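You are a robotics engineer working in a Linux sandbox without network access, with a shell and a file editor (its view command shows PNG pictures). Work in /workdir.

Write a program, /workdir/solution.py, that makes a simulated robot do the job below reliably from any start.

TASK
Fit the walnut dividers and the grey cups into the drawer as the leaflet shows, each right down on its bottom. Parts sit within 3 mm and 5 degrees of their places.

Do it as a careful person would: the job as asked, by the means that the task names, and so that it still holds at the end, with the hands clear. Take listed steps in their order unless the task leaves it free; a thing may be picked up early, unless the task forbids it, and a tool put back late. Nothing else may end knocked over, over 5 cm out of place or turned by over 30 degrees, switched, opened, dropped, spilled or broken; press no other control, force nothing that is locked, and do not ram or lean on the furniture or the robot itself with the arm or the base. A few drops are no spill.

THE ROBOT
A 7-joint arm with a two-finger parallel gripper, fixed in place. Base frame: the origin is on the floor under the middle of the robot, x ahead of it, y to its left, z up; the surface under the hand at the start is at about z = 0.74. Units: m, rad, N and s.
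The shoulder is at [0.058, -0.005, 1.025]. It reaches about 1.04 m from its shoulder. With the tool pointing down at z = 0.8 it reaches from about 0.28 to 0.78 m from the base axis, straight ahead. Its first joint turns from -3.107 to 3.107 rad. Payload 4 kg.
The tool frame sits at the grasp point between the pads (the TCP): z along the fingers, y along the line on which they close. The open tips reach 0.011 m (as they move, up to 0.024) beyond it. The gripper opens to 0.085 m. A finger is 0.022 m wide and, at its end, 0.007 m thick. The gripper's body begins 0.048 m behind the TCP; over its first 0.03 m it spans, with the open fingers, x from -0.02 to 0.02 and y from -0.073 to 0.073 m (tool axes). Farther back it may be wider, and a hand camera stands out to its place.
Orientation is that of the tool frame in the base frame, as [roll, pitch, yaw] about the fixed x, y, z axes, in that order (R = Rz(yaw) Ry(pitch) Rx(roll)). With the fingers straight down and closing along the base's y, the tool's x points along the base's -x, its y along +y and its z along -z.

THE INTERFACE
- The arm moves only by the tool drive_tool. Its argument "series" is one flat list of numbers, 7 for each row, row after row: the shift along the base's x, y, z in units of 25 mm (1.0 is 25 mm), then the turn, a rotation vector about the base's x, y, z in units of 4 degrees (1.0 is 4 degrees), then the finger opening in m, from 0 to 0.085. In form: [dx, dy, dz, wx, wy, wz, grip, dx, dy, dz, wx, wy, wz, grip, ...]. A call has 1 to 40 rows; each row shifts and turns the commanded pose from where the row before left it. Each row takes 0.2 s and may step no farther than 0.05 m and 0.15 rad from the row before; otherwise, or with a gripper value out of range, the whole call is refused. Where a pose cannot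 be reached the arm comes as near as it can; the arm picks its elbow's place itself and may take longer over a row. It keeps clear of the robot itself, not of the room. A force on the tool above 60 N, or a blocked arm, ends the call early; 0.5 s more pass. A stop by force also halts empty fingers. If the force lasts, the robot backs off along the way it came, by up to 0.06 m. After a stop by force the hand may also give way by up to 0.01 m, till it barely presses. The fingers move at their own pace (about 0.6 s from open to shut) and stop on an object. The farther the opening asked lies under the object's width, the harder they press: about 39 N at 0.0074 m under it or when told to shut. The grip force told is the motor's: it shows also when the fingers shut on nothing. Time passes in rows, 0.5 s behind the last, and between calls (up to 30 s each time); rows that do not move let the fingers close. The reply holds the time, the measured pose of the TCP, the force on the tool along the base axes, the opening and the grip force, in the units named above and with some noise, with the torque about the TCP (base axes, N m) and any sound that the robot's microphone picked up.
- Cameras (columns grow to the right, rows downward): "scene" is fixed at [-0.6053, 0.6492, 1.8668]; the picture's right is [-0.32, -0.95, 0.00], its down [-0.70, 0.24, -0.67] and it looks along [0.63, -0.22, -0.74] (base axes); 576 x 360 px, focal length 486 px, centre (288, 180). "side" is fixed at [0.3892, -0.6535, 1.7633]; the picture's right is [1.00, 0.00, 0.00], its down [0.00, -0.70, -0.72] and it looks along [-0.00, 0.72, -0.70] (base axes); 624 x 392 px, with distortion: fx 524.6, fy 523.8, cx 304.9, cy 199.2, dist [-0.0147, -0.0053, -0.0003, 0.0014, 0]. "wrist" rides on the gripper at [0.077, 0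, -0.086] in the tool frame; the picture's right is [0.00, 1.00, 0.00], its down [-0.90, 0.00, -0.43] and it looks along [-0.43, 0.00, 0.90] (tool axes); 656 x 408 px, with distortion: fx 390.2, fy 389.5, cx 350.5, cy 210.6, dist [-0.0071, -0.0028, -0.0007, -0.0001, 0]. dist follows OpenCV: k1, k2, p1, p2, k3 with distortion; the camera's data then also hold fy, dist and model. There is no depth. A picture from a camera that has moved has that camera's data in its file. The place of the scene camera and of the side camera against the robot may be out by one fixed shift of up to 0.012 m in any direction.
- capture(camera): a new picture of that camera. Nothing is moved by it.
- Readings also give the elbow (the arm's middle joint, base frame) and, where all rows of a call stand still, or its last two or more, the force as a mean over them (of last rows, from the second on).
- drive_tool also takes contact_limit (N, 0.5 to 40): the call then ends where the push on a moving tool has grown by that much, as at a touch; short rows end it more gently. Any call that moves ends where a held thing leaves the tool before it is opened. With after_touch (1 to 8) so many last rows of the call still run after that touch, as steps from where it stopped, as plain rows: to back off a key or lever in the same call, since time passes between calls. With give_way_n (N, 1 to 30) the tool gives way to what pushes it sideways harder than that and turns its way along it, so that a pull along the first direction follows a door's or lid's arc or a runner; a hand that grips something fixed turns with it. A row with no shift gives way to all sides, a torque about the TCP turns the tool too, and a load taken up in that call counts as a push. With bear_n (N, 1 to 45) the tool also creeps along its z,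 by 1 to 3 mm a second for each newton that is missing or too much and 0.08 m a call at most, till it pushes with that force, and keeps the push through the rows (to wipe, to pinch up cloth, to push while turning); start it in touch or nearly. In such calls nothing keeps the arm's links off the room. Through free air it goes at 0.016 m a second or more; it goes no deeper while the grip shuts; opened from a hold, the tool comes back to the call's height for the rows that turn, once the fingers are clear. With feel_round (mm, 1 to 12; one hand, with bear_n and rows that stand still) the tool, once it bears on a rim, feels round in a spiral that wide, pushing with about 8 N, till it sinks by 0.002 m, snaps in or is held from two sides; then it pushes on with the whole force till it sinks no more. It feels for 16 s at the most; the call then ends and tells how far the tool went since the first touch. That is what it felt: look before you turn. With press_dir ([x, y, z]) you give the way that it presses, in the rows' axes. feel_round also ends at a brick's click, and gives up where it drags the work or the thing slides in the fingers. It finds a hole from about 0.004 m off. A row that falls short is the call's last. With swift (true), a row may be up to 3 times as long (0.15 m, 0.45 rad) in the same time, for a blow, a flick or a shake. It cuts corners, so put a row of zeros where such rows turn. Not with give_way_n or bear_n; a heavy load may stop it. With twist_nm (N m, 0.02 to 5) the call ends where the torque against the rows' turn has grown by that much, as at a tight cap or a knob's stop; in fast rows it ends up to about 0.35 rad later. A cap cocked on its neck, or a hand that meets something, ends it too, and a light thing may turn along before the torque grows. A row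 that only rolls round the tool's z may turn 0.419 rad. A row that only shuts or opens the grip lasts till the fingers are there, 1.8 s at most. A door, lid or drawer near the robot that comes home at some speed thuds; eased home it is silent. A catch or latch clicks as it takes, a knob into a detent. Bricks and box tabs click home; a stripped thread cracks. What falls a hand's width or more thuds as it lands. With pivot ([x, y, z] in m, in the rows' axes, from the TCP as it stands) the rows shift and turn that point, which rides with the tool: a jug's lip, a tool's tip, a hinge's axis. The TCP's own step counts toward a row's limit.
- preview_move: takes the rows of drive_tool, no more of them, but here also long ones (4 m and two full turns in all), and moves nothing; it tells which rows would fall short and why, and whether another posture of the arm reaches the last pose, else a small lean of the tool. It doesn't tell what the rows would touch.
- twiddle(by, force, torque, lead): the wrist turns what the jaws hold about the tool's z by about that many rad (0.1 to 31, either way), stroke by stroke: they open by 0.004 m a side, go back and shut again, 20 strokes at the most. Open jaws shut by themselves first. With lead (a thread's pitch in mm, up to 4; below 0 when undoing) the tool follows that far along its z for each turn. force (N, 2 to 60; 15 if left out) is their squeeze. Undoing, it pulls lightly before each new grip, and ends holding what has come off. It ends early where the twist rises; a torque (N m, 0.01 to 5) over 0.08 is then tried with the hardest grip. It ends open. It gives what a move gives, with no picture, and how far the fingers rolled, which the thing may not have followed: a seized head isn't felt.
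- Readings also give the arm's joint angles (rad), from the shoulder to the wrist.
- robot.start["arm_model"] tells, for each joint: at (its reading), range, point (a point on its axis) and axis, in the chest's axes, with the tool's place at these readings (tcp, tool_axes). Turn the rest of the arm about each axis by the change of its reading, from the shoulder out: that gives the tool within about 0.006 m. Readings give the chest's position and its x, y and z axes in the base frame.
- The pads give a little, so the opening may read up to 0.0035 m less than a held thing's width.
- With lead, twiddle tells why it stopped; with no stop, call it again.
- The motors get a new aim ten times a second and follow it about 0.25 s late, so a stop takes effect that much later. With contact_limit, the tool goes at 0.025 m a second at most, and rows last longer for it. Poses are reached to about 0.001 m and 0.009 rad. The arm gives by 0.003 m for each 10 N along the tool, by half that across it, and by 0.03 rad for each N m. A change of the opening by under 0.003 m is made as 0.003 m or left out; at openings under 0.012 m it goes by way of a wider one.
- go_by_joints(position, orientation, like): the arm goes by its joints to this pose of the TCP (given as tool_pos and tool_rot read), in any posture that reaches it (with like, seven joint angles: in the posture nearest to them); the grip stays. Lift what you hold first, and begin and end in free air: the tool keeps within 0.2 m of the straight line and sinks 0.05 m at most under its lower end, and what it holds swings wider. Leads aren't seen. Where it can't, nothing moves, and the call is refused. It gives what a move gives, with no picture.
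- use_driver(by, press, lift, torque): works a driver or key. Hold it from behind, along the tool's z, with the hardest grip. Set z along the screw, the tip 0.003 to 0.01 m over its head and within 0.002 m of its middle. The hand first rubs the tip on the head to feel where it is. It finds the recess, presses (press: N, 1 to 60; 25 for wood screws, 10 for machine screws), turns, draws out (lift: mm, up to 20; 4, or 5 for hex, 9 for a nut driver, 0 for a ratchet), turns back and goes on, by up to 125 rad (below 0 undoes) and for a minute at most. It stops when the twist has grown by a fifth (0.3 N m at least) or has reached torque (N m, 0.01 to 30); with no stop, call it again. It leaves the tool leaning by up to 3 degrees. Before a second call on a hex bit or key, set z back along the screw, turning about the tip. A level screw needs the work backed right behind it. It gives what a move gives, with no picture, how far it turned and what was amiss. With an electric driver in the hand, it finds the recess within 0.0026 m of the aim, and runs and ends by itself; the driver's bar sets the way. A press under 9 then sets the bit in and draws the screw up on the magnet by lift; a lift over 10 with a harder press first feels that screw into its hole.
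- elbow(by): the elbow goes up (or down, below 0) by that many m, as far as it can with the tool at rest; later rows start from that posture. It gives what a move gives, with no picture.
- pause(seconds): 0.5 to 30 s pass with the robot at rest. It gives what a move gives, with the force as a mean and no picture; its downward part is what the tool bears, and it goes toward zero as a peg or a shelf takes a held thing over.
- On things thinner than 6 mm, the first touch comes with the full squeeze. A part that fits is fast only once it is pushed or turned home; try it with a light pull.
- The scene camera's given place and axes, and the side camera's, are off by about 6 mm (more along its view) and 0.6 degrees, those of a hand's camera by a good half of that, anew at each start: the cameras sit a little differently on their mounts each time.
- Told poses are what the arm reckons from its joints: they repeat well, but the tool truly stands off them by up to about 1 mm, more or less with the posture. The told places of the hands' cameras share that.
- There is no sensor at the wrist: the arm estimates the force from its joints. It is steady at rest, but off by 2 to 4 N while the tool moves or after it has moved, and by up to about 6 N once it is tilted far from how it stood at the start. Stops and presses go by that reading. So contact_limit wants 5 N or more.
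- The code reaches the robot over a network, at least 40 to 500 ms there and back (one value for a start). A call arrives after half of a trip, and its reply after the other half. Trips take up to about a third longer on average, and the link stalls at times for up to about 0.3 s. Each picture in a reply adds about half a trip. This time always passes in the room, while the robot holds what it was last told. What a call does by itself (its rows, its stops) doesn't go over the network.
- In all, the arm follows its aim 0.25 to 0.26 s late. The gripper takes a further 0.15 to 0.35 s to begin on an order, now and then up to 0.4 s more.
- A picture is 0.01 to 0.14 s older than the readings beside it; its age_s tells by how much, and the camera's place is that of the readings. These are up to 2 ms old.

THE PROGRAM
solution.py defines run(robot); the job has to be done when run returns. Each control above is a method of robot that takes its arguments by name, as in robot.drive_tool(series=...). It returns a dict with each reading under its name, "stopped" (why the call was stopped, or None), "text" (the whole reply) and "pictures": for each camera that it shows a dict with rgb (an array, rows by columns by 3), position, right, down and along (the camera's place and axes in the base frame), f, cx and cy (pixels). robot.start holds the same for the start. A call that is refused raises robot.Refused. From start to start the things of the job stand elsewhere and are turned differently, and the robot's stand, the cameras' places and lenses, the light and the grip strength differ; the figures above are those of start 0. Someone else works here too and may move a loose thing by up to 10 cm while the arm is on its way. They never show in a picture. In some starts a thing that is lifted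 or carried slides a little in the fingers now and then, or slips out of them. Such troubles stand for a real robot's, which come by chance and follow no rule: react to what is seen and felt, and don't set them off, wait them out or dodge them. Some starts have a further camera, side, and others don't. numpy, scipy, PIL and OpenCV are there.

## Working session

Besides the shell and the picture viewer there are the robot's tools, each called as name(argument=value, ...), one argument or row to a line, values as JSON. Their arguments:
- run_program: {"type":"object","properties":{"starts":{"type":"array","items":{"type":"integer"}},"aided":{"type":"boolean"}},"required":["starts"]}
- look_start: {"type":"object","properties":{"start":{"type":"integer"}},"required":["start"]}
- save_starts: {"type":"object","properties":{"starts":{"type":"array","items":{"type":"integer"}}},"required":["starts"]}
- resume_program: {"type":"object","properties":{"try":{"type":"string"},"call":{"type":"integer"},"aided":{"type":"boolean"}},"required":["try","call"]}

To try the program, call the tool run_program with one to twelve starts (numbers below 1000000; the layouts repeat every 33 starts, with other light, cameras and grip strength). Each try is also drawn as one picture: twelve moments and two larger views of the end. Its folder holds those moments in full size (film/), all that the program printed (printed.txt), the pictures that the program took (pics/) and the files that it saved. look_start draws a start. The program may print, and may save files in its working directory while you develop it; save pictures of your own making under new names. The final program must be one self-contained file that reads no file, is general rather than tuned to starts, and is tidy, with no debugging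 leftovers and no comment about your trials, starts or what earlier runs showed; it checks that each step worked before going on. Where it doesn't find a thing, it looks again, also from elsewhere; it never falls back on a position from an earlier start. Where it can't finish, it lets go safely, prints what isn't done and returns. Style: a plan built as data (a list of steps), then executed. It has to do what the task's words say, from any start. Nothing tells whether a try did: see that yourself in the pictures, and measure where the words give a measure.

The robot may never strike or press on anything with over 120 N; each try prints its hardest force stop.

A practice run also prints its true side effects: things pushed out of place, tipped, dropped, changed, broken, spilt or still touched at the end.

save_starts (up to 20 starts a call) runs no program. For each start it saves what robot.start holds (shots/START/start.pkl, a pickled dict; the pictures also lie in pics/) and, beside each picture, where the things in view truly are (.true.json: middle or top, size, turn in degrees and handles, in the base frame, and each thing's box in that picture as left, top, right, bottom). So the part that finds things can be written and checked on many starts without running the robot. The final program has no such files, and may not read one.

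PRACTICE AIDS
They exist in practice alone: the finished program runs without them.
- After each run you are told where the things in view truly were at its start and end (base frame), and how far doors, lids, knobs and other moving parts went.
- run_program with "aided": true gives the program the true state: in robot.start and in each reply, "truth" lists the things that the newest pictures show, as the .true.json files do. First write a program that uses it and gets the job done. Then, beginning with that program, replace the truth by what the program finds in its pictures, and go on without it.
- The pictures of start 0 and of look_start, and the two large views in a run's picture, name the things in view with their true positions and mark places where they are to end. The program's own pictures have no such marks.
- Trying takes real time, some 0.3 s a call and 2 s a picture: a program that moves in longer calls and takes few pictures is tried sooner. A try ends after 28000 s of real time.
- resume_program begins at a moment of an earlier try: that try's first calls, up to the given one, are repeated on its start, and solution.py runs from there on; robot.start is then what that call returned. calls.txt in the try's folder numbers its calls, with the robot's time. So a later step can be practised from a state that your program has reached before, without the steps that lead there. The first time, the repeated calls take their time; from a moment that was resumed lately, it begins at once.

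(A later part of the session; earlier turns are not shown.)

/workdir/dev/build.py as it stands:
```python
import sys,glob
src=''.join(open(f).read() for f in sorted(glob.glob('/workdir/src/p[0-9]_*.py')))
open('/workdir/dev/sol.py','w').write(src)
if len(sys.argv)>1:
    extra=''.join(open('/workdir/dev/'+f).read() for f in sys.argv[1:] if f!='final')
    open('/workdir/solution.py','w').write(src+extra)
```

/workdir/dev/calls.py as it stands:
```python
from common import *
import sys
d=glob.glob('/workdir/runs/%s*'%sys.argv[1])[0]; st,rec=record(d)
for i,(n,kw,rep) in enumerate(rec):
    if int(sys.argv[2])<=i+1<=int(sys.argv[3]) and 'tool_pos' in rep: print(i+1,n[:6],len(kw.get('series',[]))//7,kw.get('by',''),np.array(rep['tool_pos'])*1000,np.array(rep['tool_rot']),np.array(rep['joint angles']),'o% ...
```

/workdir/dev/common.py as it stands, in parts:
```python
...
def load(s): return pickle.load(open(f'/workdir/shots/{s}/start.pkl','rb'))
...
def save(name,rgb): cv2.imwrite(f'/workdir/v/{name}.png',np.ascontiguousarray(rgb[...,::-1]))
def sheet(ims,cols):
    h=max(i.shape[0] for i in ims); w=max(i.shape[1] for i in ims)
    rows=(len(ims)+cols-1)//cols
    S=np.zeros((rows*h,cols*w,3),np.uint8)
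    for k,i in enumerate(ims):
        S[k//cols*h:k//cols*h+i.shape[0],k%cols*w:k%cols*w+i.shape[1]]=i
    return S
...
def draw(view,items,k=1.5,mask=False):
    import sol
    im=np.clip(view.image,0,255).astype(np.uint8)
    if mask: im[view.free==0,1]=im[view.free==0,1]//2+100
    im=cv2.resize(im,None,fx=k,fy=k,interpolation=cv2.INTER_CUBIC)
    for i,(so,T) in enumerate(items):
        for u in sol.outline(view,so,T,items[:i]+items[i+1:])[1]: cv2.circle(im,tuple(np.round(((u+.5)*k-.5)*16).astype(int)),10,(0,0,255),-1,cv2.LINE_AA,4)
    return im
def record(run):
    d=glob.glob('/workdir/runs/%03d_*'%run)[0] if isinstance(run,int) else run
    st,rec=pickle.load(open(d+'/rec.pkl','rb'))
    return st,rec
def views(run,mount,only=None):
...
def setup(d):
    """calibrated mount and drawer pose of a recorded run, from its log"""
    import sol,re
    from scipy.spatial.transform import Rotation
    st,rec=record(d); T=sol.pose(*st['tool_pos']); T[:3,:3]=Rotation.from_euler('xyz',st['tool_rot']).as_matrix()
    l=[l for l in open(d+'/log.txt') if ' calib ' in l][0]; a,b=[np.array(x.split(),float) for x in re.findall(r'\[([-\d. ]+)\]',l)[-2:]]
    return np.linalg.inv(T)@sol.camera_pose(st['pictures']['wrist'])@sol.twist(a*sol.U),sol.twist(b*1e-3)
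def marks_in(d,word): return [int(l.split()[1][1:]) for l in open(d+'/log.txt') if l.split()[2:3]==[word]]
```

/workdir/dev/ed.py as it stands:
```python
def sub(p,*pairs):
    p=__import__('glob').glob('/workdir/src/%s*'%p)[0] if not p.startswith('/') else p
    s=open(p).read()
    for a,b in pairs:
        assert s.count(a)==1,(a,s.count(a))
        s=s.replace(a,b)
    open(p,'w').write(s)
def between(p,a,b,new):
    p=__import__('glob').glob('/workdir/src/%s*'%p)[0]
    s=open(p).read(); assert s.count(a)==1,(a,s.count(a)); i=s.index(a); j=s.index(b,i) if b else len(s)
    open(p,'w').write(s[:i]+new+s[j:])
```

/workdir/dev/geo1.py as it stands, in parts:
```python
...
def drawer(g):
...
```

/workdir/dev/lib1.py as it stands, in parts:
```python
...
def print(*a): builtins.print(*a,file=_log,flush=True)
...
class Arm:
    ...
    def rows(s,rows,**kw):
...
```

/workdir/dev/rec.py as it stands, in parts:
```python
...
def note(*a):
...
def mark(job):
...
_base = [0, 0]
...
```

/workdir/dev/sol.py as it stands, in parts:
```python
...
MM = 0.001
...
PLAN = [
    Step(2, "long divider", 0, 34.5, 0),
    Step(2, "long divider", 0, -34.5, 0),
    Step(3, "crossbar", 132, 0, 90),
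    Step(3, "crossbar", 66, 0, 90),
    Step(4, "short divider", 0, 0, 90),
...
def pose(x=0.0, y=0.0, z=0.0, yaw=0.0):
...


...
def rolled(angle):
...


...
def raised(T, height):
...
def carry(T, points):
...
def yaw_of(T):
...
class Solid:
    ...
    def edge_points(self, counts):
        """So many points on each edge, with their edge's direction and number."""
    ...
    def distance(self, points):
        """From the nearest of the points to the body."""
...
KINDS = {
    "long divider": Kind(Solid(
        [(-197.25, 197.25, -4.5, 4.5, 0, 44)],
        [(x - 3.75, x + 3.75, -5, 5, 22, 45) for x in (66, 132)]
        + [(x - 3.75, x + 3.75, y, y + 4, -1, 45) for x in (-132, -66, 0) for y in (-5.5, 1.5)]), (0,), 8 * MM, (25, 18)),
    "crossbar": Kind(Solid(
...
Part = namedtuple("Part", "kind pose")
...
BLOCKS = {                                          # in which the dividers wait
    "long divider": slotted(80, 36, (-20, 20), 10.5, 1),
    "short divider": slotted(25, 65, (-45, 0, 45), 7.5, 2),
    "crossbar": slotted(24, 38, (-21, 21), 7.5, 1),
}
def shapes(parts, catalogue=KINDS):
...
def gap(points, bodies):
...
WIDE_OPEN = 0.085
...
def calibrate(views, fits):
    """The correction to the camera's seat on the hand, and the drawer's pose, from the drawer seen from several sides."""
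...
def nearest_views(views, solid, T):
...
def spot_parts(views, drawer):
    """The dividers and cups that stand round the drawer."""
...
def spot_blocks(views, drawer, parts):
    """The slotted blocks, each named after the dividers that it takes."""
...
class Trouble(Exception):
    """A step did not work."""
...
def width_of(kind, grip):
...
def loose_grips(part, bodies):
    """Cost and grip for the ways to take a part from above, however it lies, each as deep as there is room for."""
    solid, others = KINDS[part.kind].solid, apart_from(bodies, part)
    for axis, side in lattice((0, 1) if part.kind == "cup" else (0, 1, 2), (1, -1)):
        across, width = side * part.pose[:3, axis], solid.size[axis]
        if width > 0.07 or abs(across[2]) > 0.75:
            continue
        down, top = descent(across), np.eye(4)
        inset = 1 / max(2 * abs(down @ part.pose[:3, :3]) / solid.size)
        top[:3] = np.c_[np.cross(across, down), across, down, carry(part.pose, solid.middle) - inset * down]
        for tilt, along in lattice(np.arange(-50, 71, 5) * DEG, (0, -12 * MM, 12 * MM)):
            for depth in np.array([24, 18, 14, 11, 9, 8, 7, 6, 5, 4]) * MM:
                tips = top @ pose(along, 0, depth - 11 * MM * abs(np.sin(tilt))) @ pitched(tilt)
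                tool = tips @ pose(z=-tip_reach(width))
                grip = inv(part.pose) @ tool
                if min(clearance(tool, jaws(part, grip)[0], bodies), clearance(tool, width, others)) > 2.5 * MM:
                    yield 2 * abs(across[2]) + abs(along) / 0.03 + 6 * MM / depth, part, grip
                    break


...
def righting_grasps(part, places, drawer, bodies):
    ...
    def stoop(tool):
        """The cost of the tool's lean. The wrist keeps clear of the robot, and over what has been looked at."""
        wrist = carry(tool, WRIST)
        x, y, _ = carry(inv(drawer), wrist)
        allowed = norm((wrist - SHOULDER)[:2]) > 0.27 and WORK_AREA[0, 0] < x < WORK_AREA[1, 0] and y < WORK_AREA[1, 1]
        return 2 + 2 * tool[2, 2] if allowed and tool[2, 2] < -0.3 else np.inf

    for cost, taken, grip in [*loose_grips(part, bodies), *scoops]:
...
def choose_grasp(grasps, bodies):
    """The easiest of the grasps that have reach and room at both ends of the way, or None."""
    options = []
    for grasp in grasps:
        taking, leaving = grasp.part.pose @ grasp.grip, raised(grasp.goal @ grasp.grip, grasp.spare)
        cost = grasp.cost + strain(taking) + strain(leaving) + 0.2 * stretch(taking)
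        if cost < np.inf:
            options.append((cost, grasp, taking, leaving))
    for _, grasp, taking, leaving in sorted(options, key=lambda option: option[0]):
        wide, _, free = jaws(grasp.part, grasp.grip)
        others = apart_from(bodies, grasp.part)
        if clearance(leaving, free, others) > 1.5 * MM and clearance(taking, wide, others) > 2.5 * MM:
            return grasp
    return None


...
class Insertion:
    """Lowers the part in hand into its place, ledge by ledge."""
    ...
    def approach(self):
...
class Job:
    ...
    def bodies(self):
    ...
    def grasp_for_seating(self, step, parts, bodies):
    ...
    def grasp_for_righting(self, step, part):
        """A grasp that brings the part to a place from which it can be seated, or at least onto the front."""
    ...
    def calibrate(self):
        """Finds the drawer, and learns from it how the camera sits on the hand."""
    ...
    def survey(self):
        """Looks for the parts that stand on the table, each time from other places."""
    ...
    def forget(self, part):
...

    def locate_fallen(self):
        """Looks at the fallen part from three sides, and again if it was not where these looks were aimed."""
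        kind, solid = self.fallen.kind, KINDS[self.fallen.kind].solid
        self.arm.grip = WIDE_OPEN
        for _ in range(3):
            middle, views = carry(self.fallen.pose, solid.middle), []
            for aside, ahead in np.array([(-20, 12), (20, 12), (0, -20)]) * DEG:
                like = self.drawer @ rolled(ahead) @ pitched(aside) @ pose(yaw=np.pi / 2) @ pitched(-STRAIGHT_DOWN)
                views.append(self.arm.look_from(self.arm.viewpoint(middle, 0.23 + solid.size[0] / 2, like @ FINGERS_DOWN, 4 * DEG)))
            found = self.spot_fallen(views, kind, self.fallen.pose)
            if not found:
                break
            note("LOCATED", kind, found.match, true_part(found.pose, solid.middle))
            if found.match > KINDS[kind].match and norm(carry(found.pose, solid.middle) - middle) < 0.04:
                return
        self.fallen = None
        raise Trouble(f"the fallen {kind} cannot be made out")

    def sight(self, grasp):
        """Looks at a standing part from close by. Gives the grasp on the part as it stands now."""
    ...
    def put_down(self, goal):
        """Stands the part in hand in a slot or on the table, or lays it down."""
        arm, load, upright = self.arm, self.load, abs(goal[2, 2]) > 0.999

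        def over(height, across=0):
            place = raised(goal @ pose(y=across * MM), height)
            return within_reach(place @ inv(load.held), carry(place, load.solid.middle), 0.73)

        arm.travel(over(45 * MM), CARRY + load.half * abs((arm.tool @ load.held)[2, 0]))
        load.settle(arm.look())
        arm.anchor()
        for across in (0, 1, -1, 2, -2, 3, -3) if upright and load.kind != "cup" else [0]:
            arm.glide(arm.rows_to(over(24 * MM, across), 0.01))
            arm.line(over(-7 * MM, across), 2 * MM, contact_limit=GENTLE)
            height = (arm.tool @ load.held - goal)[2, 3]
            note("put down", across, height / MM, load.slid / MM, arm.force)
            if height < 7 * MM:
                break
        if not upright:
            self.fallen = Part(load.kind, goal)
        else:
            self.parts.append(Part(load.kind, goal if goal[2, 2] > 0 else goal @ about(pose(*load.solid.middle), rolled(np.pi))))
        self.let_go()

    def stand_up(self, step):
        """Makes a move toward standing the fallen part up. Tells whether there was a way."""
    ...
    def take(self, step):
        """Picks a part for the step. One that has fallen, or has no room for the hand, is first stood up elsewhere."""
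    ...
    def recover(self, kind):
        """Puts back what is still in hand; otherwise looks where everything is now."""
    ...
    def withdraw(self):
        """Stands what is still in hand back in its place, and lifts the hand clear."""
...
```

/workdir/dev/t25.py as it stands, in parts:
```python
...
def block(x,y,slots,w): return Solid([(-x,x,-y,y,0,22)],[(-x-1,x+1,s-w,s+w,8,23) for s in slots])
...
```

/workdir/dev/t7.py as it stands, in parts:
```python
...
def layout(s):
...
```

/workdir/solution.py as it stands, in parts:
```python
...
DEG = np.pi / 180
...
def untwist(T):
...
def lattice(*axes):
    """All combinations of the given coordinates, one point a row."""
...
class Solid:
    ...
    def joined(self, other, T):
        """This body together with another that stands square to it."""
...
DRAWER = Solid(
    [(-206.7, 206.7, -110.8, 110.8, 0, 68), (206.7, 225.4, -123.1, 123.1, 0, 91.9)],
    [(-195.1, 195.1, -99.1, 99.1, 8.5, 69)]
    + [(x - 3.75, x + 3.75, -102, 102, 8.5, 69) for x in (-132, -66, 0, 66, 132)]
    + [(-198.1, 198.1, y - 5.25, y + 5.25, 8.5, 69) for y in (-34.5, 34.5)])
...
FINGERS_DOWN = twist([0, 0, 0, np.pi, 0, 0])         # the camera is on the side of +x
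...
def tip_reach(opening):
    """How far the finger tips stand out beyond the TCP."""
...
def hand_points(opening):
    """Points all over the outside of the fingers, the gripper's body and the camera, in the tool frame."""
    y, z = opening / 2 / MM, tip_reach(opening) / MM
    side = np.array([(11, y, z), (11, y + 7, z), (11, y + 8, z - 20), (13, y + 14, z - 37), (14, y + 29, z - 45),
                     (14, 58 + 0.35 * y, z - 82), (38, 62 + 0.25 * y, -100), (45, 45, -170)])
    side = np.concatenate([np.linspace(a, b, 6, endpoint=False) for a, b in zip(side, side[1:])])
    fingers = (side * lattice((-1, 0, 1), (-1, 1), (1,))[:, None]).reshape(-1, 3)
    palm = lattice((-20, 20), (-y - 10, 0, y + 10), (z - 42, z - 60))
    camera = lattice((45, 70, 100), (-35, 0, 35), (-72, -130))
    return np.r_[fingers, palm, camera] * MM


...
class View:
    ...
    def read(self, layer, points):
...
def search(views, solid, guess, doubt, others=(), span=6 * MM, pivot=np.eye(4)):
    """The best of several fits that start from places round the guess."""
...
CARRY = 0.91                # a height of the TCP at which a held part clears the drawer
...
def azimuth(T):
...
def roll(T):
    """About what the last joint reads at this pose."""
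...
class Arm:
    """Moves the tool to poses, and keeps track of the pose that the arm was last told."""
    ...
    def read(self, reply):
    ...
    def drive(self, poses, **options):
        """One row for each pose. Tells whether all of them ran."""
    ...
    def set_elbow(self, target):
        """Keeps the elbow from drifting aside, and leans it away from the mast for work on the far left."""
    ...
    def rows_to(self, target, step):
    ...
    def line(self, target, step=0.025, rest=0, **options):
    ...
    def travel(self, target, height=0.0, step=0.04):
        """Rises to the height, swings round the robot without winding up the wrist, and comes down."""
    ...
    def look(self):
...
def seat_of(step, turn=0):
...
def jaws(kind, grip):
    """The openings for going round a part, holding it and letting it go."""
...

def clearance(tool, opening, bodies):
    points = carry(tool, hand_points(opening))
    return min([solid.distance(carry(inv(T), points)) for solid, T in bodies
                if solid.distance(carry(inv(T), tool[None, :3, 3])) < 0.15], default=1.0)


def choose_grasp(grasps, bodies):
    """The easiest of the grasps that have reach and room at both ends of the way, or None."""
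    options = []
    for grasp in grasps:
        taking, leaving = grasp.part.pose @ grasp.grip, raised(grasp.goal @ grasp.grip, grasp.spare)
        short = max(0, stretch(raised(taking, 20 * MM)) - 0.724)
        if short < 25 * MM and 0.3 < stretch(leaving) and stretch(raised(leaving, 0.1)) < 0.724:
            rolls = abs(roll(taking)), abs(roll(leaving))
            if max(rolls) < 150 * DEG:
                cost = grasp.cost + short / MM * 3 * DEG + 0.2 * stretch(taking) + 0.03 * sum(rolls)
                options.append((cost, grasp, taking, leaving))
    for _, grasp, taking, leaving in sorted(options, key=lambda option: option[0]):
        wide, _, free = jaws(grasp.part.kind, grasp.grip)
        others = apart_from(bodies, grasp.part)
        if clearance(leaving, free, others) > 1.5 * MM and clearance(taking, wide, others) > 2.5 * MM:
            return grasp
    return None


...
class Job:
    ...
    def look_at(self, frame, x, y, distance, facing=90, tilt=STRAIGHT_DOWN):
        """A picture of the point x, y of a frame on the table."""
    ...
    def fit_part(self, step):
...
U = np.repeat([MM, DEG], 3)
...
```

```bash
cd /workdir/dev; cat > xdrop.py <<'E'


# ---- practice: let parts fall, to have fallen parts to work on
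def drop(job, step, row):
    arm = job.arm; real = arm.robot; state = {"n": None}
    class Dropper:
        def __getattr__(s, n): return getattr(real, n)
        def drive_tool(s, series, **k):
            if job.load is not None:
                state["n"] = state["n"] or 0; rows = np.array(series).reshape(-1, 7)
                for i in range(len(rows)):
                    state["n"] += 1
                    if state["n"] >= row: rows[i, 6] = width_of(step.kind, job.load.grasp.grip) + 0.008
                    if state["n"] >= row + 3: rows = rows[:i + 1]; break
                rep = real.drive_tool(series=rows.ravel().tolist(), **k)
                if state["n"] >= row: rep = {**rep, "stopped": "the held thing left the tool"}
                return rep
            return real.drive_tool(series=series, **k)
    arm.robot = Dropper()
    try:
        job.take(step); Insertion(job, step).approach()
    except Trouble as t: note("DROPPED", step.kind, row, str(t)[:50], carry(inv(job.drawer), arm.tool[:3, 3]) / MM)
    arm.robot = real; job.load = None; arm.grip = WIDE_OPEN

def restore(job, step, first=0):
    for attempt in range(first, 3):
        try:
            if attempt >= 0: job.recover(step.kind)
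            mark(job)
            for _ in range(4):
                if not job.fallen or not job.stand_up(step): break
            if job.fallen: note("RESULT", step.kind, "NO WAY"); return False
            if sum(p.kind == step.kind for p in job.parts) < sum(s.kind == step.kind for s in PLAN): raise Trouble("missing")
            if job.moves: job.sight(job.grasp_for_seating(step, job.parts[-1:], job.bodies()))
            note("RESULT", step.kind, "OK", job.moves, "moves"); return True
        except (Trouble, job.robot.Refused) as t: note("TROUBLE", str(t)[:100])
    note("RESULT", step.kind, "FAILED"); return False

_put = Job.put_down
def _counted(job, goal): job.moves = getattr(job, "moves", 0) + 1; return _put(job, goal)
Job.put_down = _counted

def _run(robot):
    job = Job(robot); job.calibrate(); job.survey()
    rng = np.random.default_rng(int(robot.start["tool_pos"][0] * 1e4) % 997)
    for i in ORDER:
        drop(job, PLAN[i], int(rng.integers(9, 13))); job.moves = 0
        if not restore(job, PLAN[i]) and PLAN[i].kind != "cup": break
    job.withdraw()
ORDER = (10, 4, 8, 2, 0)
E
cat > rs.sh <<'E'
#!/bin/bash
for d in /workdir/runs/$1*; do echo "== $(basename $d)"; grep -e DROPPED -e RESULT -e TROUBLE -e CRASH -e 'put down' -e '!!' -e LOCATED -e RIGHT ${3:+-e $3} $d/log.txt | grep -v 'as much as was asked \[\]' | sed 's/np.float64//g; s/array//g; s/  */ /g; s/\[ /[/g; s/ \]/]/g; s/\(\.[0-9][0-9]\)[0-9]*/\1/g; s/ divider//' | cut -c1-${2:-150}; done
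E
chmod +x rs.sh; python3 build.py rec.py xdrop.py; python3 - <<'E'
from t7 import *
rng=np.random.default_rng(0)
for s in (0,1,4):
  for k in (10,4,2,0):
    job=layout(s); st=PLAN[k]; solid=KINDS[st.kind].solid
    p=[p for p in job.parts if p.kind==st.kind][0]; job.forget(p); rim=solid.edge_points(np.full(len(solid.edges),12))[0]
    for n in range(2000):
        T=pose(*(p.pose[:2,3]+rng.normal(size=2)*.05),.74+solid.size[1]/2,yaw_of(p.pose)+rng.normal()*.03/solid.size[0])@rolled(np.pi/2*rng.choice((-1,1)))@inv(pose(*solid.middle))
        if gap(carry(raised(T,.002),rim),job.bodies())>.001 and job.filled.distance(carry(inv(job.drawer)@T,rim))>.001: break
    job.fallen=Part(st.kind,T); out=[]; t=time.time()
    for m in range(3):
        g=job.grasp_for_righting(st,job.fallen)
        if not g: out.append('none'); break
        out.append('w%d t%d/%d %s'%(width_of(st.kind,g.grip)/MM,*[np.degrees(np.arccos(-(x@g.grip)[2,2].clip(-1,1))) for x in (g.part.pose,g.goal)],'front' if abs(g.goal[2,2])<.5 else 'stand'))
        if abs(g.goal[2,2])>.5: break
        job.fallen=Part(st.kind,g.goal)
    print(s,st.kind,carry(inv(job.drawer)@T,solid.middle)/MM,out,round(time.time()-t))
E
```

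```text
0 cup [-418.38  -93.56   28.4 ] ['w56 t45/44 stand'] 2
0 short divider [ 262.16 -108.83    3.  ] ['none'] 12
0 crossbar [-289.16 -193.89    3.  ] ['w44 t0/0 front', 'w6 t68/0 stand'] 9
0 long divider [-61.02 279.52   4.5 ] ['none'] 5
1 cup [-329.96 -108.53   28.4 ] ['w56 t39/49 stand'] 2
1 short divider [ 311.66 -163.65    3.  ] ['w64 t55/35 stand'] 12
1 crossbar [-373.33   29.51    3.  ] ['w44 t20/20 front', 'w6 t68/0 stand'] 9
1 long divider [ 41.13 314.56   4.5 ] ['none'] 4
4 cup [-236.72 -191.87   28.4 ] ['none'] 3
4 short divider [ 296.72 -180.8     3.  ] ['w64 t45/45 stand'] 12
4 crossbar [-435.97   82.46    3.  ] ['w44 t4/4 front', 'w6 t68/0 stand'] 9
4 long divider [-76.76 298.75   4.5 ] ['w44 t0/0 front', 'w9 t68/0 stand'] 6
```

run_program(
  starts=[33,37],
  aided=true,
)

```text
start 33: the program ran to its end; ended at 888 s after 452 calls; force stops 0; side effects: tidy cup0 on the floor; picture: runs/029_start33/film.png
truly, at the start (base frame, m): long divider middle [0.473, 0.458, 0.77], turned -38.0 degrees; long divider middle [0.498, 0.489, 0.77], turned -38.0 degrees; notched crossbar middle [0.043, 0.52, 0.77], turned -34.0 degrees; notched crossbar middle [0.078, 0.496, 0.77], turned -34.0 degrees; short divider middle [0.496, 0.107, 0.77], turned -56.0 degrees; short divider middle [0.522, 0.069, 0.77], turned -56.0 degrees; short divider middle [0.547, 0.032, 0.77], turned -56.0 degrees; short divider middle [0.6, 0.194, 0.77], turned -68.0 degrees; short divider middle [0.617, 0.153, 0.77], turned -68.0 degrees; short divider middle [0.634, 0.111, 0.77], turned -68.0 degrees; square cup middle [-0.043, 0.569, 0.769], turned -103.0 degrees; square cup middle [0.044, 0.709, 0.769], turned -135.0 degrees; square cup middle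 [0.204, 0.655, 0.769], turned -78.0 degrees; narrow slotted block middle [0.06, 0.508, 0.751], turned -34.0 degrees; grooved drawer middle [0.332, 0.326, 0.786], turned -45.0 degrees
truly, at the end (base frame, m): long divider middle [0.438, 0.442, 0.755], turned -38.0 degrees; long divider middle [0.498, 0.489, 0.77], turned -38.0 degrees; notched crossbar middle [0.042, 0.52, 0.77], turned -35.0 degrees; notched crossbar middle [0.078, 0.497, 0.77], turned -34.0 degrees; short divider middle [0.497, 0.107, 0.77], turned 124.0 degrees; short divider middle [0.522, 0.07, 0.77], turned -56.0 degrees; short divider middle [0.547, 0.032, 0.77], turned -56.0 degrees; short divider middle [0.6, 0.194, 0.77], turned -68.0 degrees; short divider middle [0.617, 0.153, 0.77], turned -68.0 degrees; short divider middle [0.634, 0.111, 0.77], turned -68.0 degrees; square cup middle [-0.131, 0.382, 0.029], turned -141.0 degrees; square cup middle [0.044, 0.709, 0.769], turned -135.0 degrees; square cup middle [0.204, 0.655, 0.769], turned -78.0 degrees; long slotted block middle [0.485, 0.473, 0.751], turned 52.0 degrees; drawer leaflet middle [0.702, 0.539, 0.873], turned -42.0 degrees; grooved drawer middle [0.332, 0.326, 0.786], turned -45.0 degrees

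start 37: the program ran to its end; ended at 659 s after 285 calls; force stops 0; side effects: none; picture: runs/029_start37/film.png
truly, at the start (base frame, m): long divider middle [0.601, 0.073, 0.77], turned -95.0 degrees; long divider middle [0.641, 0.07, 0.77], turned -95.0 degrees; notched crossbar middle [0.475, 0.348, 0.77], turned -96.0 degrees; notched crossbar middle [0.47, 0.307, 0.77], turned -96.0 degrees; short divider middle [0.381, -0.248, 0.77], turned -98.0 degrees; short divider middle [0.374, -0.293, 0.77], turned -98.0 degrees; short divider middle [0.368, -0.337, 0.77], turned -98.0 degrees; short divider middle [0.534, -0.247, 0.77], turned -125.0 degrees; short divider middle [0.508, -0.283, 0.77], turned -125.0 degrees; short divider middle [0.481, -0.32, 0.77], turned -125.0 degrees; square cup middle [0.29, 0.34, 0.769], turned 12.0 degrees; square cup middle [0.475, 0.419, 0.769], turned 97.0 degrees; square cup middle [0.683, 0.335, 0.769], turned 71.0 degrees; wide slotted block middle [0.508, -0.283, 0.751], turned -125.0 degrees; wide slotted block middle [0.374, -0.293, 0.751], turned -98.0 degrees; grooved drawer middle [0.415, 0.045, 0.786], turned -90.0 degrees
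truly, at the end (base frame, m): long divider middle [0.557, 0.056, 0.744], turned -89.0 degrees; long divider middle [0.642, 0.07, 0.77], turned -94.0 degrees; notched crossbar middle [0.475, 0.349, 0.77], turned -96.0 degrees; notched crossbar middle [0.469, 0.308, 0.77], turned -96.0 degrees; short divider middle [0.38, -0.25, 0.77], turned 81.0 degrees; short divider middle [0.374, -0.295, 0.77], turned -99.0 degrees; short divider middle [0.368, -0.339, 0.77], turned -99.0 degrees; short divider middle [0.534, -0.247, 0.77], turned -125.0 degrees; short divider middle [0.508, -0.283, 0.77], turned -125.0 degrees; short divider middle [0.481, -0.32, 0.77], turned -125.0 degrees; square cup middle [0.271, 0.334, 0.769], turned 4.0 degrees; square cup middle [0.475, 0.419, 0.769], turned 97.0 degrees; square cup middle [0.683, 0.335, 0.769], turned 71.0 degrees; drawer leaflet middle [0.795, -0.014, 0.873], turned -93.0 degrees; long slotted block middle [0.622, 0.071, 0.751], turned -4.0 degrees; grooved drawer middle [0.415, 0.045, 0.786], turned -90.0 degrees
```

```bash
cd /workdir/dev; ./rs.sh 029 170 fallen
```

```text
== 029_start33
#44 p16 !! drive_tool ['heard: thud']
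#44 p16 DROPPED cup 10 the arm was stopped on its way: the held thing lef [-347.58 -44.97 170.99]
#68 p26 fallen cup 0.88 163 [14.13] [-488.27 -166.33 27.51 78.39 -54.01 -52.32]
#86 p29 fallen cup 0.76 368 [-4.97] [-488.25 -166.53 25.92 57.62 84.16 85.12]
#86 p29 LOCATED cup 0.76 TRUE squar d=[0.6 2.1 0.4] tilt 90/89 z [0. 57.]
#86 p29 RIGHT 3 ((1.41), (56.80), ([-0.65, 0.29, -0.71]), ([0.68, -0.15, -0.71]), ([-427.35, -94.09, -0.23]))
#99 p29 TROUBLE the arm was stopped on its way: row 1 (row 1: the arm would meet the robot's body; short by 0.00 m 
#105 p30 put down 0 0.6 0.0 [-2.5 -0.8 -0.3]
#125 p33 fallen cup 0.73 341 [-0.] [-486.73 -165.87 26.84 58.84 84.04 83.75]
#125 p33 LOCATED cup 0.73 TRUE squar d=[0. 1.2 0.] tilt 90/90 z [0. 57.]
#125 p33 RIGHT 3 ((1.43), (56.8), ([-0.64, 0.3 , -0.71]), ([0.69, -0.16, -0.7]), ([-427.35, -94.09, -0.23]))
#138 p33 TROUBLE the arm was stopped on its way: row 1 (row 1: the arm would meet the robot's body; short by 0.00 m 
#144 p34 put down 0 -0.97 0.0 [-3. 0.8 -0.4]
#164 p37 fallen cup 0.77 338 [-4.78] [-486.76 -164.86 26.48 59.09 83.45 84.09]
#164 p37 LOCATED cup 0.77 TRUE squar d=[-0.5 1.5 0.6] tilt 90/90 z [0. 57.]
#164 p37 RIGHT 3 ((1.44), (56.80), ([-0.64, 0.31, -0.71]), ([0.69, -0.16, -0.71]), ([-427.35, -94.09, -0.23]))
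#177 p37 TROUBLE the arm was stopped on its way: row 1 (row 1: the arm would meet the robot's body; short by 0.00 m 
#177 p37 RESULT cup FAILED
#178 p37 !! drive_tool ['heard: thud, thud, thud']
#178 p37 DROPPED short 11 the arm was stopped on its way: the held thing lef [0.87 78.39 170.4]
#206 p47 RESULT short OK 0 moves
#213 p48 !! drive_tool ['heard: thud']
#213 p48 DROPPED short 11 the arm was stopped on its way: the held thing lef [167.72 31.77 169.8]
#237 p58 fallen short 0.85 102 [247.66] [241.64 -16.77 15.45 -104.76 89.89 -52.14]
#245 p61 fallen short 0.79 203 [188.17] [241.67 -17.58 16.84 -102.13 102.21 -40.06]
#245 p61 LOCATED short 0.79 TRUE short d=[-0.1 -1. -0.6] tilt 42/137 z [-1. 36.]
#245 p61 RIGHT 8 ((2.41), (64.49), ([-0.24, 0.24, -0.94]), ([-0.5 , 0.74, -0.46]), ([280.6 , -38.35, 52.47]))
#254 p62 put down 0 7.06 0.0 [-2.1 0.7 2.]
#256 p62 put down 1 7.09 0.0 [-3.1 2. 1.4]
#258 p62 put down -1 17.9 0.0 [-2.5 1.1 0.3]
#260 p62 put down 2 7.36 0.0 [-2. 0.6 1.]
#262 p62 put down -2 18.09 0.0 [-1.7 -0.5 0.2]
#264 p62 put down 3 17.79 0.0 [-2.1 1. 0.9]
#266 p62 put down -3 17.78 0.0 [-1.6 -0.3 1.4]
#272 p63 TROUBLE the short does not stand as it seemed to
#300 p73 fallen short 0.88 135 [206.02] [241.59 -30.8 18.52 -31.15 -32.23 84.97]
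#308 p76 fallen short 0.86 201 [224.86] [241.2 -30.59 18.06 -30.18 -30.51 85.75]
#308 p76 LOCATED short 0.86 TRUE short d=[-0.3 -0.3 -0.3] tilt 141/39 z [-1. 37.]
#308 p76 RIGHT 8 ((1.05), (64.5), ([-0.12, 0.13, -0.98]), ([-0.42, 0.63, -0.66]), ([280.82, -38.61, 7.82]))
#317 p77 put down 0 7.2 0.0 [-3.4 -0.4 1.1]
#319 p77 put down 1 6.94 0.0 [-2. -0.5 2.]
#325 p78 RESULT short OK 2 moves
#336 p80 DROPPED crossbar 9 the arm was stopped on its way: the held thing lef [-244.89 -31.34 170.2]
#360 p90 fallen crossbar 0.94 385 [126.98] [-331.47 -67.41 31.12 -0.11 0.12 -79.]
#370 p93 fallen crossbar 0.96 498 [79.94] [-331.29 -67.23 30.17 -0.08 0.15 -78.97]
#370 p93 LOCATED crossbar 0.96 TRUE notch d=[-0.4 -0. -0.2] tilt 0/0 z [8. 52.]
#370 p93 RIGHT 8 ((0.25), (6.00), ([-0., 0., -1.]), ([-0., -0., -1.]), ([-331.42, -66.79, 7.73]))
#374 p93 !! drive_tool stopped in row 8: the held thing left the tool []
#374 p93 TROUBLE the crossbar did not come up: stopped in row 8: the held thing left the tool; the commanded pose is 
#398 p103 RESULT crossbar OK 0 moves
#409 p105 DROPPED long 12 the arm was stopped on its way: the held thing lef [0.72 43.31 169.7]
#435 p115 fallen long 0.83 843 [391.32] [2.18 157.74 14.08 -57.44 -3.4 6.59]
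#443 p118 fallen long 0.83 1069 [278.05] [2.33 157.56 14.7 -55.84 -3.52 6.57]
#443 p118 LOCATED long 0.83 TRUE long d=[-0.3 -0.2 0.2] tilt 55/56 z [-1. 32.]
#443 p118 RIGHT 2 None
#443 p118 RESULT long NO WAY
== 029_start37
#40 p16 DROPPED cup 9 the arm was stopped on its way: the held thing lef [-241.58 -91.92 170.55]
#64 p26 RESULT cup OK 0 moves
#71 p27 DROPPED short 9 the arm was stopped on its way: the held thing lef [258.29 -12.98 170.5]
#97 p37 RESULT short OK 0 moves
#104 p38 !! drive_tool ['heard: thud']
#104 p38 DROPPED short 11 the arm was stopped on its way: the held thing lef [197.58 36.3 169.8]
#130 p48 fallen short 0.86 167 [245.91] [297.34 -28.19 43.97 -0.18 -0.01 -98.54]
#136 p51 fallen short 0.98 220 [86.66] [297.32 -28.56 43.04 0.11 -0.51 -98.67]
#136 p51 LOCATED short 0.98 TRUE short d=[-0.9 0.2 1.] tilt 1/0 z [22. 66.]
#136 p51 RIGHT 8 ((0.26), (6.0), ([-0. , -0.01, -1.]), ([0., -0., -1.]), ([309.74, -36.01, 7.51]))
#145 p52 put down 0 13.82 0.0 [0.2 0.3 1.]
#147 p52 put down 1 13.82 0.0 [-0.7 0.3 1.8]
#149 p52 put down -1 13.72 0.0 [-0.4 1.2 2.]
#151 p52 put down 2 13.92 0.0 [-1.1 0.3 2.7]
#153 p52 put down -2 13.82 0.0 [0.8 0.5 1.7]
#155 p52 put down 3 13.62 0.0 [0.4 2.2 1.1]
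#157 p52 put down -3 13.62 0.0 [1.2 0.5 0.1]
#161 p53 TROUBLE the short does not stand as it seemed to
#187 p63 fallen short 0.8 184 [339.99] [254.37 -26.68 4.1 79.37 60.93 63.87]
#195 p66 fallen short 0.94 262 [311.11] [252.94 -26.33 2.16 -74.02 -61.94 61.97]
#195 p66 LOCATED short 0.94 TRUE short d=[1.2 -0.8 -0.2] tilt 90/90 z [0. 6.]
#195 p66 RIGHT 8 ((2.68), (64.5), ([0.11, 0.63, -0.77]), ([0.11, 0.76, -0.65]), ([303.23, -33.99, 51.58]))
#204 p67 put down 0 -0.32 0.0 [-0.3 0.8 3.1]
#208 p68 RESULT short OK 2 moves
#219 p70 DROPPED crossbar 9 the arm was stopped on its way: the held thing lef [-199.51 69.13 170.3]
#241 p80 RESULT crossbar OK 0 moves
#252 p82 DROPPED long 12 the arm was stopped on its way: the held thing lef [0.6 34.46 157.5]
#274 p92 fallen long 0.77 698 [464.4] [-0.73 142.54 6.4 -1.18 132.95 -120.47]
#282 p95 fallen long 0.83 837 [306.36] [-0.85 141.26 3.2 -89.84 -0.8 0.71]
#282 p95 LOCATED long 0.83 TRUE long d=[-0.7 -0.8 0.8] tilt 90/90 z [0. 9.]
#282 p95 RIGHT 2 None
#282 p95 RESULT long NO WAY
```

```bash
cd /workdir/runs; for d in 02[1-9]*; do [ -f $d/log.txt ] || continue; grep -n -B40 'held thing left the tool' $d/log.txt | awk -v d=$d '/ PICK | RIGHT /{p=$3" "$4} /MARK/{m=$4} /!! drive_tool stopped/ && /left the tool/{print d, p, $1, $5,$6,$7,$8}'; done; grep -h -e 'settle [01]' 029*/log.txt | cut -c1-120; sed -n 95,100p 029_start33/calls.txt | cut -c1-200; cd ../dev; python3 calls.py 029_start33 89 99 | cut -c1-330
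```

```text
021_start19  7:#36 stopped in row 8:
024_start1  394:#410 stopped in row 6:
024_start10  497:#520 stopped in row 12:
024_start11  251:#293 stopped in row 8:
024_start13  128:#187 stopped in row 1:
026_start10 PICK crossbar 33:#73 stopped in row 6:
027_start21 PICK long 7:#43 stopped in row 8:
027_start21 PICK short 100:#195 stopped in row 7:
027_start23 PICK cup 199:#308 stopped in row 6:
028_start23 PICK cup 20:#104 stopped in row 1:
029_start33 RIGHT 8 97:#374 stopped in row 8:
#102 p30    settle 0.95 [-0.26 -1.   -0.5   3.24  0.25 -0.37]
#141 p34    settle 0.94 [-0.16 -1.55 -0.58  4.15 -0.03  0.07]
#251 p62    settle 1.0 [ 0.2  -0.35  0.49 -0.83  0.02  0.12]
#314 p77    settle 0.87 [-0.42  0.49 -5.01 -3.18  0.8   0.65]
#201 p67    settle 0.79 [-0.    2.25  1.1  -7.   -0.   -0.93]
95 188.0 s drive_tool
96 188.9 s elbow
97 189.7 s drive_tool
98 190.7 s elbow
99 191.5 s drive_tool
100 192.3 s drive_tool
89 drive_ 2  [-126.   555.3  791.3] [ 3.14 -0.79  2.73] [ 0.87  1.8  -1.75  1.77  1.66  1.    0.15] o56.8 [-2.9 -1.4 -1.5]  
90 drive_ 8  [-126.1  554.7  851.2] [ 3.14 -0.79  2.73] [ 0.89  1.7  -1.83  1.76  1.57  1.06  0.11] o56.8 [-3.  -0.2 -2.8]  
91 drive_ 18  [-71.4 573.4 908.8] [3.13 0.69 2.91] [ 1.89  1.25 -0.82  0.54  1.22  2.05  0.73] o56.8 [-0.2 -0.1  0.6] row 14 (row 14: the arm would meet the robot's body; short by 0.004 m  
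92 elbow 0 -0.04 [-71.3 573.4 908.3] [3.13 0.69 2.91] [ 1.89  1.25 -0.82  0.54  1.22  2.05  0.73] o56.8 [-0.3 -0.4  0.6] row 1 
93 drive_ 5  [-71.3 573.4 908.3] [3.13 0.69 2.91] [ 1.89  1.25 -0.82  0.54  1.22  2.05  0.73] o56.8 [-0.2 -0.3  0.5] row 1 (row 1: the arm would meet the robot's body; short by 0.004 m an 
94 elbow 0 -0.04 [-71.3 573.4 908.4] [3.13 0.69 2.91] [ 1.89  1.25 -0.82  0.54  1.22  2.05  0.73] o56.8 [-0.2 -0.2  0.7] row 1 
95 drive_ 5  [-71.3 573.4 908.3] [3.13 0.69 2.91] [ 1.89  1.25 -0.82  0.54  1.22  2.05  0.73] o56.8 [-0.3 -0.2  0.6] row 1 (row 1: the arm would meet the robot's body; short by 0.004 m an 
96 elbow 0 -0.04 [-71.3 573.4 908.3] [3.13 0.69 2.91] [ 1.89  1.25 -0.82  0.54  1.22  2.05  0.73] o56.8 [-0.2 -0.2  0.5] row 1 
97 drive_ 5  [-71.3 573.4 908.3] [3.13 0.69 2.91] [ 1.89  1.25 -0.82  0.54  1.22  2.05  0.73] o56.8 [-0.4 -0.2  0.4] row 1 (row 1: the arm would meet the robot's body; short by 0.004 m an 
98 elbow 0 -0.04 [-71.3 573.4 908.3] [3.13 0.69 2.91] [ 1.89  1.25 -0.82  0.54  1.22  2.05  0.73] o56.8 [-0.2 -0.2  0.5] row 1 
99 drive_ 5  [-71.3 573.4 908.3] [3.13 0.69 2.91] [ 1.89  1.25 -0.82  0.54  1.22  2.05  0.73] o56.8 [-0.1 -0.1  0.5] row 1 (row 1: the arm would meet the robot's body; short by 0.004 m an 
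```

```bash
cd /workdir/dev; cat > t29.py <<'E'
from common import *
import sol,sys
from sol import *
d='/workdir/runs/029_start33'; mount,D=setup(d); st,rec=record(d)
for c in (248,250,251,253,254,256,258,314,316,317,319,321):
    n,k,r=rec[c-1]
    if 'truth' in r: print(c,n,r.get('tool_pos') and carry(inv(D),r['tool_pos'])/MM,[(t['name'][:5],(carry(inv(D),t['centre'])/MM).round(1).tolist(),t['tilt'],(np.array(t['foot_top_z'])*1000-740).round().tolist()) for t in r['truth'] if norm(carry(inv(D),t['centre'])[:2]-(.28,-.04))<.07])
vs=views(d,mount,[62,77]); ims=[vs[61].rgb,vs[76].rgb]
d='/workdir/runs/029_start37'; mount,D=setup(d)
for k in marks_in(d,'survey'):
    vs=views(d,mount,range(k-9,k+1))[k-9:k]; parts=spot_parts(vs,D); blocks=spot_blocks(vs,D,parts)
    tr=[t for v in vs for t in v.truth if 'block' in t['name']]
    print(k,[(carry(inv(b.pose),min(tr,key=lambda t:norm(t['centre']-b.pose[:3,3]))['centre'])[:2]/MM).round(1).tolist() for b in blocks])
    if k==48: b=min(blocks,key=lambda b:norm(carry(inv(D),b.pose[:3,3])[:2]-(.35,-.04))); ims+=[draw(v,shapes(blocks,BLOCKS)+shapes(parts),1) for v in nearest_views(vs,BLOCKS[b.kind].solid,b.pose)[:1]]
ims.append(views(d,mount,[52])[51].rgb)
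save('show',sheet(ims,2))
E
python3 t29.py
```

```text
248 drive_tool [247.01 -17.3   35.85] [('short', [241.9, -16.9, 16.9], 42, [-1.0, 36.0]), ('short', [325.4, -46.5, 29.8], 0, [8.0, 52.0]), ('wide ', [325.4, -46.5, 10.8], 0, [0.0, 22.0])]
250 drive_tool [296.98 -40.88  85.12] [('short', [280.8, -37.4, 74.8], 0, [53.0, 97.0]), ('short', [325.4, -46.5, 29.8], 0, [8.0, 52.0]), ('wide ', [325.4, -46.5, 10.8], 0, [0.0, 22.0])]
251 capture None [('short', [280.8, -37.4, 75.8], 0, [53.0, 98.0]), ('short', [325.4, -46.5, 29.8], 0, [8.0, 52.0]), ('wide ', [325.4, -46.5, 10.8], 0, [0.0, 22.0])]
253 drive_tool [296.76 -40.8   65.32] [('short', [280.8, -37.3, 54.8], 1, [33.0, 77.0]), ('short', [325.4, -46.5, 29.8], 0, [8.0, 52.0]), ('wide ', [325.4, -46.5, 10.8], 0, [0.0, 22.0])]
254 drive_tool [297.18 -41.36  48.52] [('short', [281.5, -38.1, 37.8], 1, [16.0, 60.0]), ('short', [325.4, -46.5, 29.8], 0, [8.0, 52.0]), ('wide ', [325.4, -46.5, 10.8], 0, [0.0, 22.0])]
256 drive_tool [296.26 -40.87  48.52] [('short', [280.1, -38.1, 32.8], 1, [11.0, 55.0]), ('short', [324.7, -45.8, 29.8], 0, [8.0, 52.0]), ('wide ', [324.7, -45.8, 10.8], 0, [0.0, 22.0])]
258 drive_tool [298.38 -40.59  59.32] [('short', [282.2, -37.3, 43.8], 1, [22.0, 66.0]), ('short', [324.7, -45.8, 29.8], 0, [8.0, 52.0]), ('wide ', [324.7, -45.8, 10.8], 0, [0.0, 22.0])]
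314 capture None [('short', [279.4, -37.4, 72.8], 177, [51.0, 96.0]), ('short', [324.7, -45.8, 29.8], 0, [8.0, 52.0]), ('wide ', [324.7, -45.8, 10.8], 0, [0.0, 22.0])]
316 drive_tool [287.14 -39.25  59.42] [('short', [280.8, -37.4, 57.8], 179, [36.0, 80.0]), ('short', [324.7, -45.8, 29.8], 0, [8.0, 52.0]), ('wide ', [324.7, -45.8, 10.8], 0, [0.0, 22.0])]
317 drive_tool [287.41 -39.25  42.62] [('short', [281.5, -38.1, 40.8], 179, [19.0, 64.0]), ('short', [324.7, -45.8, 29.8], 0, [8.0, 52.0]), ('wide ', [324.7, -45.8, 10.8], 0, [0.0, 22.0])]
319 drive_tool [286.63 -39.32  42.32] [('short', [280.1, -38.1, 40.8], 179, [19.0, 64.0]), ('short', [324.7, -45.8, 29.8], 0, [8.0, 52.0]), ('wide ', [324.7, -45.8, 10.8], 0, [0.0, 22.0])]
321 drive_tool [286.94 -39.2  102.62] [('short', [280.8, -37.3, 29.8], 180, [8.0, 52.0]), ('short', [324.7, -45.8, 29.8], 0, [8.0, 52.0]), ('wide ', [324.7, -45.8, 10.8], 0, [0.0, 22.0])]
15 [[0.5, -0.7], [0.5, 0.7], [0.1, 0.1], [0.8, -0.0]]
26 [[0.9, -0.8], [0.3, 1.0], [0.5, 1.8], [0.5, 0.3]]
37 [[0.3, -1.5], [0.7, 0.6], [0.8, 0.9], [0.7, 0.0]]
48 [[0.1, -0.9], [0.8, 1.4], [0.6, 7.1], [0.9, 0.4]]
63 [[0.4, -1.1], [0.2, 0.4], [0.5, 1.3], [0.6, 0.1]]
80 [[0.4, -0.9], [0.6, 1.1], [0.7, 0.1], [0.9, -0.2]]
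92 [[0.5, -1.3], [0.6, 1.1], [0.4, 0.6], [0.8, 0.6]]
```

View /workdir/v/show.png

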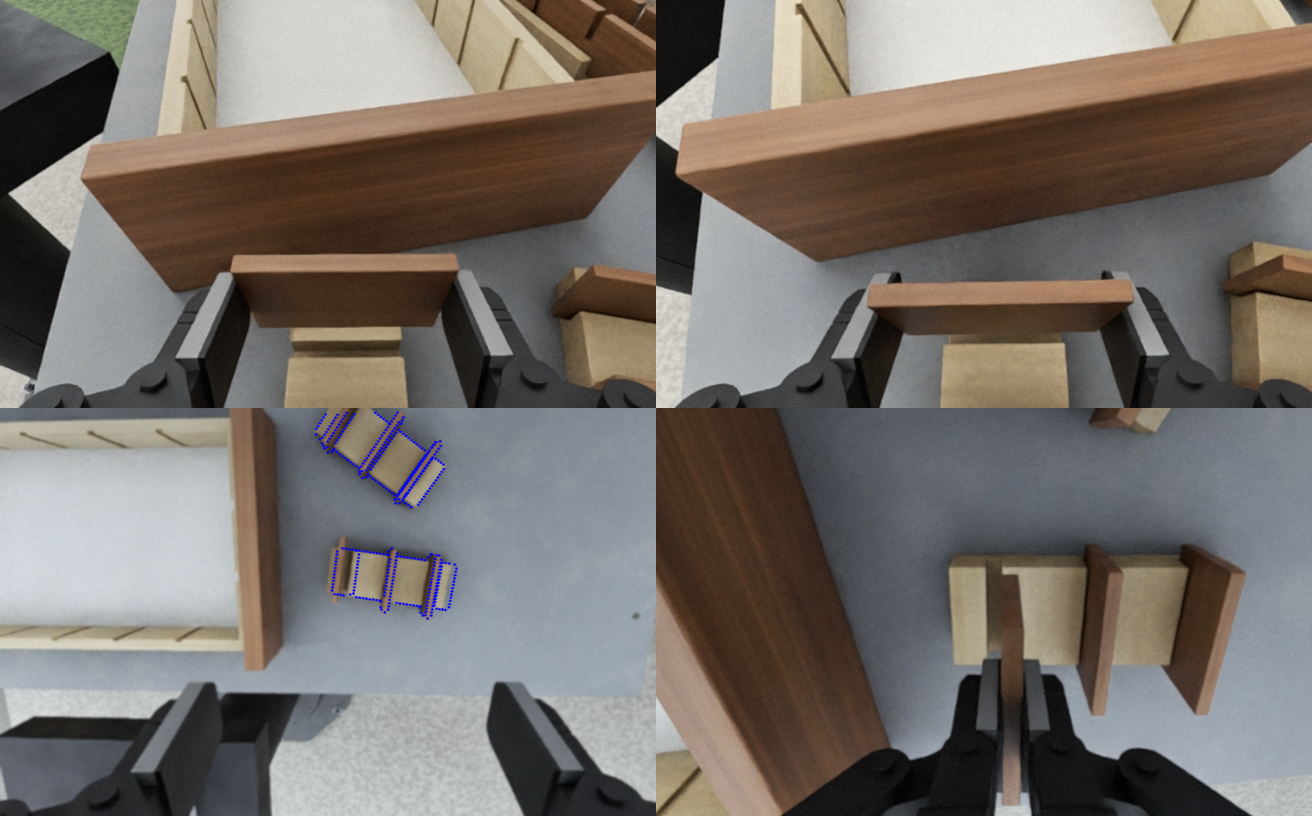

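```bash
cd /workdir/dev; cat > e4.py <<'E'
from ed import *
sub('p1',
('palm = lattice((-20, 20), (-y - 10, 0, y + 10), (z - 42, z - 60))','palm = lattice((-20, 20), np.linspace(-y - 10, y + 10, 5), np.linspace(z - 42, -80, 7))'))
sub('p4',
('''def clearance(tool, opening, bodies):
    """The room round the hand. Its tips may come very near to what is under them."""
    return gap(carry(raised(tool, 2 * MM), hand_points(opening)), bodies)


def apart_from(bodies, part):
    return [(solid, T) for solid, T in bodies
            if solid is not KINDS[part.kind].solid or''','''def has_room(tool, openings, bodies, margin=2.5 * MM):
    """Whether the hand keeps clear of the bodies. Its tips may come very near to what is under them."""
    return all(gap(carry(raised(tool, 2 * MM), hand_points(opening)), bodies) > margin for opening in openings)


def apart_from(bodies, part, catalogue=KINDS):
    return [(solid, T) for solid, T in bodies
            if solid is not catalogue[part.kind].solid or'''),
('if min(clearance(tool, jaws(part, grip)[0], bodies), clearance(tool, width, others)) > 2.5 * MM:','if has_room(tool, [width], others) and has_room(tool, jaws(part, grip)[:1], bodies):'),
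('''        wide, _, free = jaws(grasp.part, grasp.grip)
''','''        (wide, _, free), width = jaws(grasp.part, grasp.grip), width_of(grasp.part.kind, grasp.grip)
'''),
('if clearance(leaving, free, others) > 1.5 * MM and clearance(taking, wide, others) > 2.5 * MM:','if has_room(leaving, (free, width), others, 1.5 * MM) and has_room(taking, [wide], others):'),
('''        return 2 + 2 * tool[2, 2] if allowed and tool[2, 2] < -0.3 else np.inf
''','''        near_mast = max(0, azimuth(pose(*wrist)) - 85 * DEG)
        return 2 + 2 * tool[2, 2] + 20 * near_mast ** 2 if allowed and tool[2, 2] < -0.3 else np.inf
'''),
('''            if found.match > KINDS[kind].match and norm(carry(found.pose, solid.middle) - middle) < 0.04:
                return
''','''            if found.match > KINDS[kind].match and norm(carry(found.pose, solid.middle) - middle) < 0.04:
                self.blocks = [self.refit(views, block) for block in self.blocks]
                return
'''),
('''    def locate_fallen(self):''','''    def refit(self, views, block):
        found = search(views, BLOCKS[block.kind].solid, block.pose, (5, 5, 0.3, 0.1, 0.1, 3), apart_from(self.bodies(), block, BLOCKS))
        note("  refit", found.match, found.count, untwist(inv(block.pose) @ found.pose)[[0, 1, 5]] / U[[0, 1, 5]])
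        return block._replace(pose=found.pose) if found.match > 0.7 and found.count > 150 else block

    def locate_fallen(self):'''),
('''        arm.travel(over(45 * MM), CARRY + load''','''        arm.set_elbow(goal)
        arm.travel(over(45 * MM), CARRY + load'''),
('for across in (0, 1, -1, 2, -2, 3, -3) if upright','for across in (0, 1, -1, 2, -2, 3, -3, 4, -4, 5, -5, 0) if upright'),
('if height < 7 * MM:','if height < 9 * MM:'))
E
python3 e4.py && python3 build.py && cat > resume.py <<'E'
# usage: resume.py RUN INDEX extra.py... -> solution.py that restores the job at that mark and calls go(job)
import sys,glob,pickle,base64
d=glob.glob('/workdir/runs/%s*'%sys.argv[1])[0]; marks=pickle.load(open(d+'/marks.pkl','rb')); m=marks[int(sys.argv[2])]
src=''.join(open(f).read() for f in sorted(glob.glob('/workdir/src/p[0-9]_*.py')))+open('/workdir/dev/rec.py').read()
src+='''

def go(job):
    for step in PLAN[len(job.done):]:
        mark(job); job.fit_part(step)
    job.withdraw()
'''+''.join(open('/workdir/dev/'+f).read() for f in sys.argv[3:])+'''

def _run(robot):
    import base64
    call, st, arm = _pk.loads(base64.b64decode(%r)); _base[:] = call, 0
    job = Job.__new__(Job); job.robot = robot; job.__dict__.update(st); job.parts = [Part(*p) for p in st["parts"]]
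    job.blocks = [Part(*p) for p in st["blocks"]]; job.fallen = st["fallen"] and Part(*st["fallen"]); job.done = PLAN[:st["done"]]
    job.arm = Arm.__new__(Arm); job.arm.__dict__.update(arm); job.arm.robot = robot
    job.filled = DRAWER; job.load = job.doubted = None
    for step in job.done: job.filled = job.filled.joined(KINDS[step.kind].solid, seat_of(step))
    go(job)
'''%(base64.b64encode(pickle.dumps(m)))
open('/workdir/solution.py','w').write(src); print('try',d.split('/')[-1],'call',m[0])
E
cat > xd1.py <<'E'

def tr(job, *w):
    note("T", *w, carry(inv(job.drawer), job.arm.tool[:3, 3]) / MM, job.arm.force, [(t["name"][:6], (carry(inv(job.drawer), t["centre"]) / MM).round().tolist(), t["tilt"], t["yaw"]) for t in _rec[-1][2]["truth"] if "long" in t["name"]])
def go(job):
    arm = job.arm; job.locate_fallen(); part = job.fallen; solid = KINDS[part.kind].solid
    spot = carry(part.pose, solid.middle); arm.grip = 0.0
    tool = pose(*spot, yaw_of(job.drawer) - np.pi / 2) @ FINGERS_DOWN @ pose(z=-tip_reach(0))
    if abs(roll(tool)) > 2.7: tool = tool @ pose(yaw=np.pi)
    arm.travel(raised(tool, 0.035), CARRY); arm.look(); tr(job, "over")
    arm.line(tool, 3 * MM, contact_limit=6); tr(job, "touch")
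    way = job.drawer[:3, 1]
    for d in (20, 20, -10):
        arm.drive([arm.aim] * 2 + arm.rows_to(pose(*way * d * MM) @ arm.aim, 3 * MM), bear_n=10); tr(job, "drag", d)
        arm.aim[2, 3] = arm.tool[2, 3]
    arm.line(raised(arm.aim, 0.05)); tr(job, "up"); arm.grip = WIDE_OPEN
    job.look_at(job.drawer, 0, 0.15, 0.35)
E
python3 resume.py 029_start37 -1 xd1.py
```

```text
try 029_start37 call 274
```

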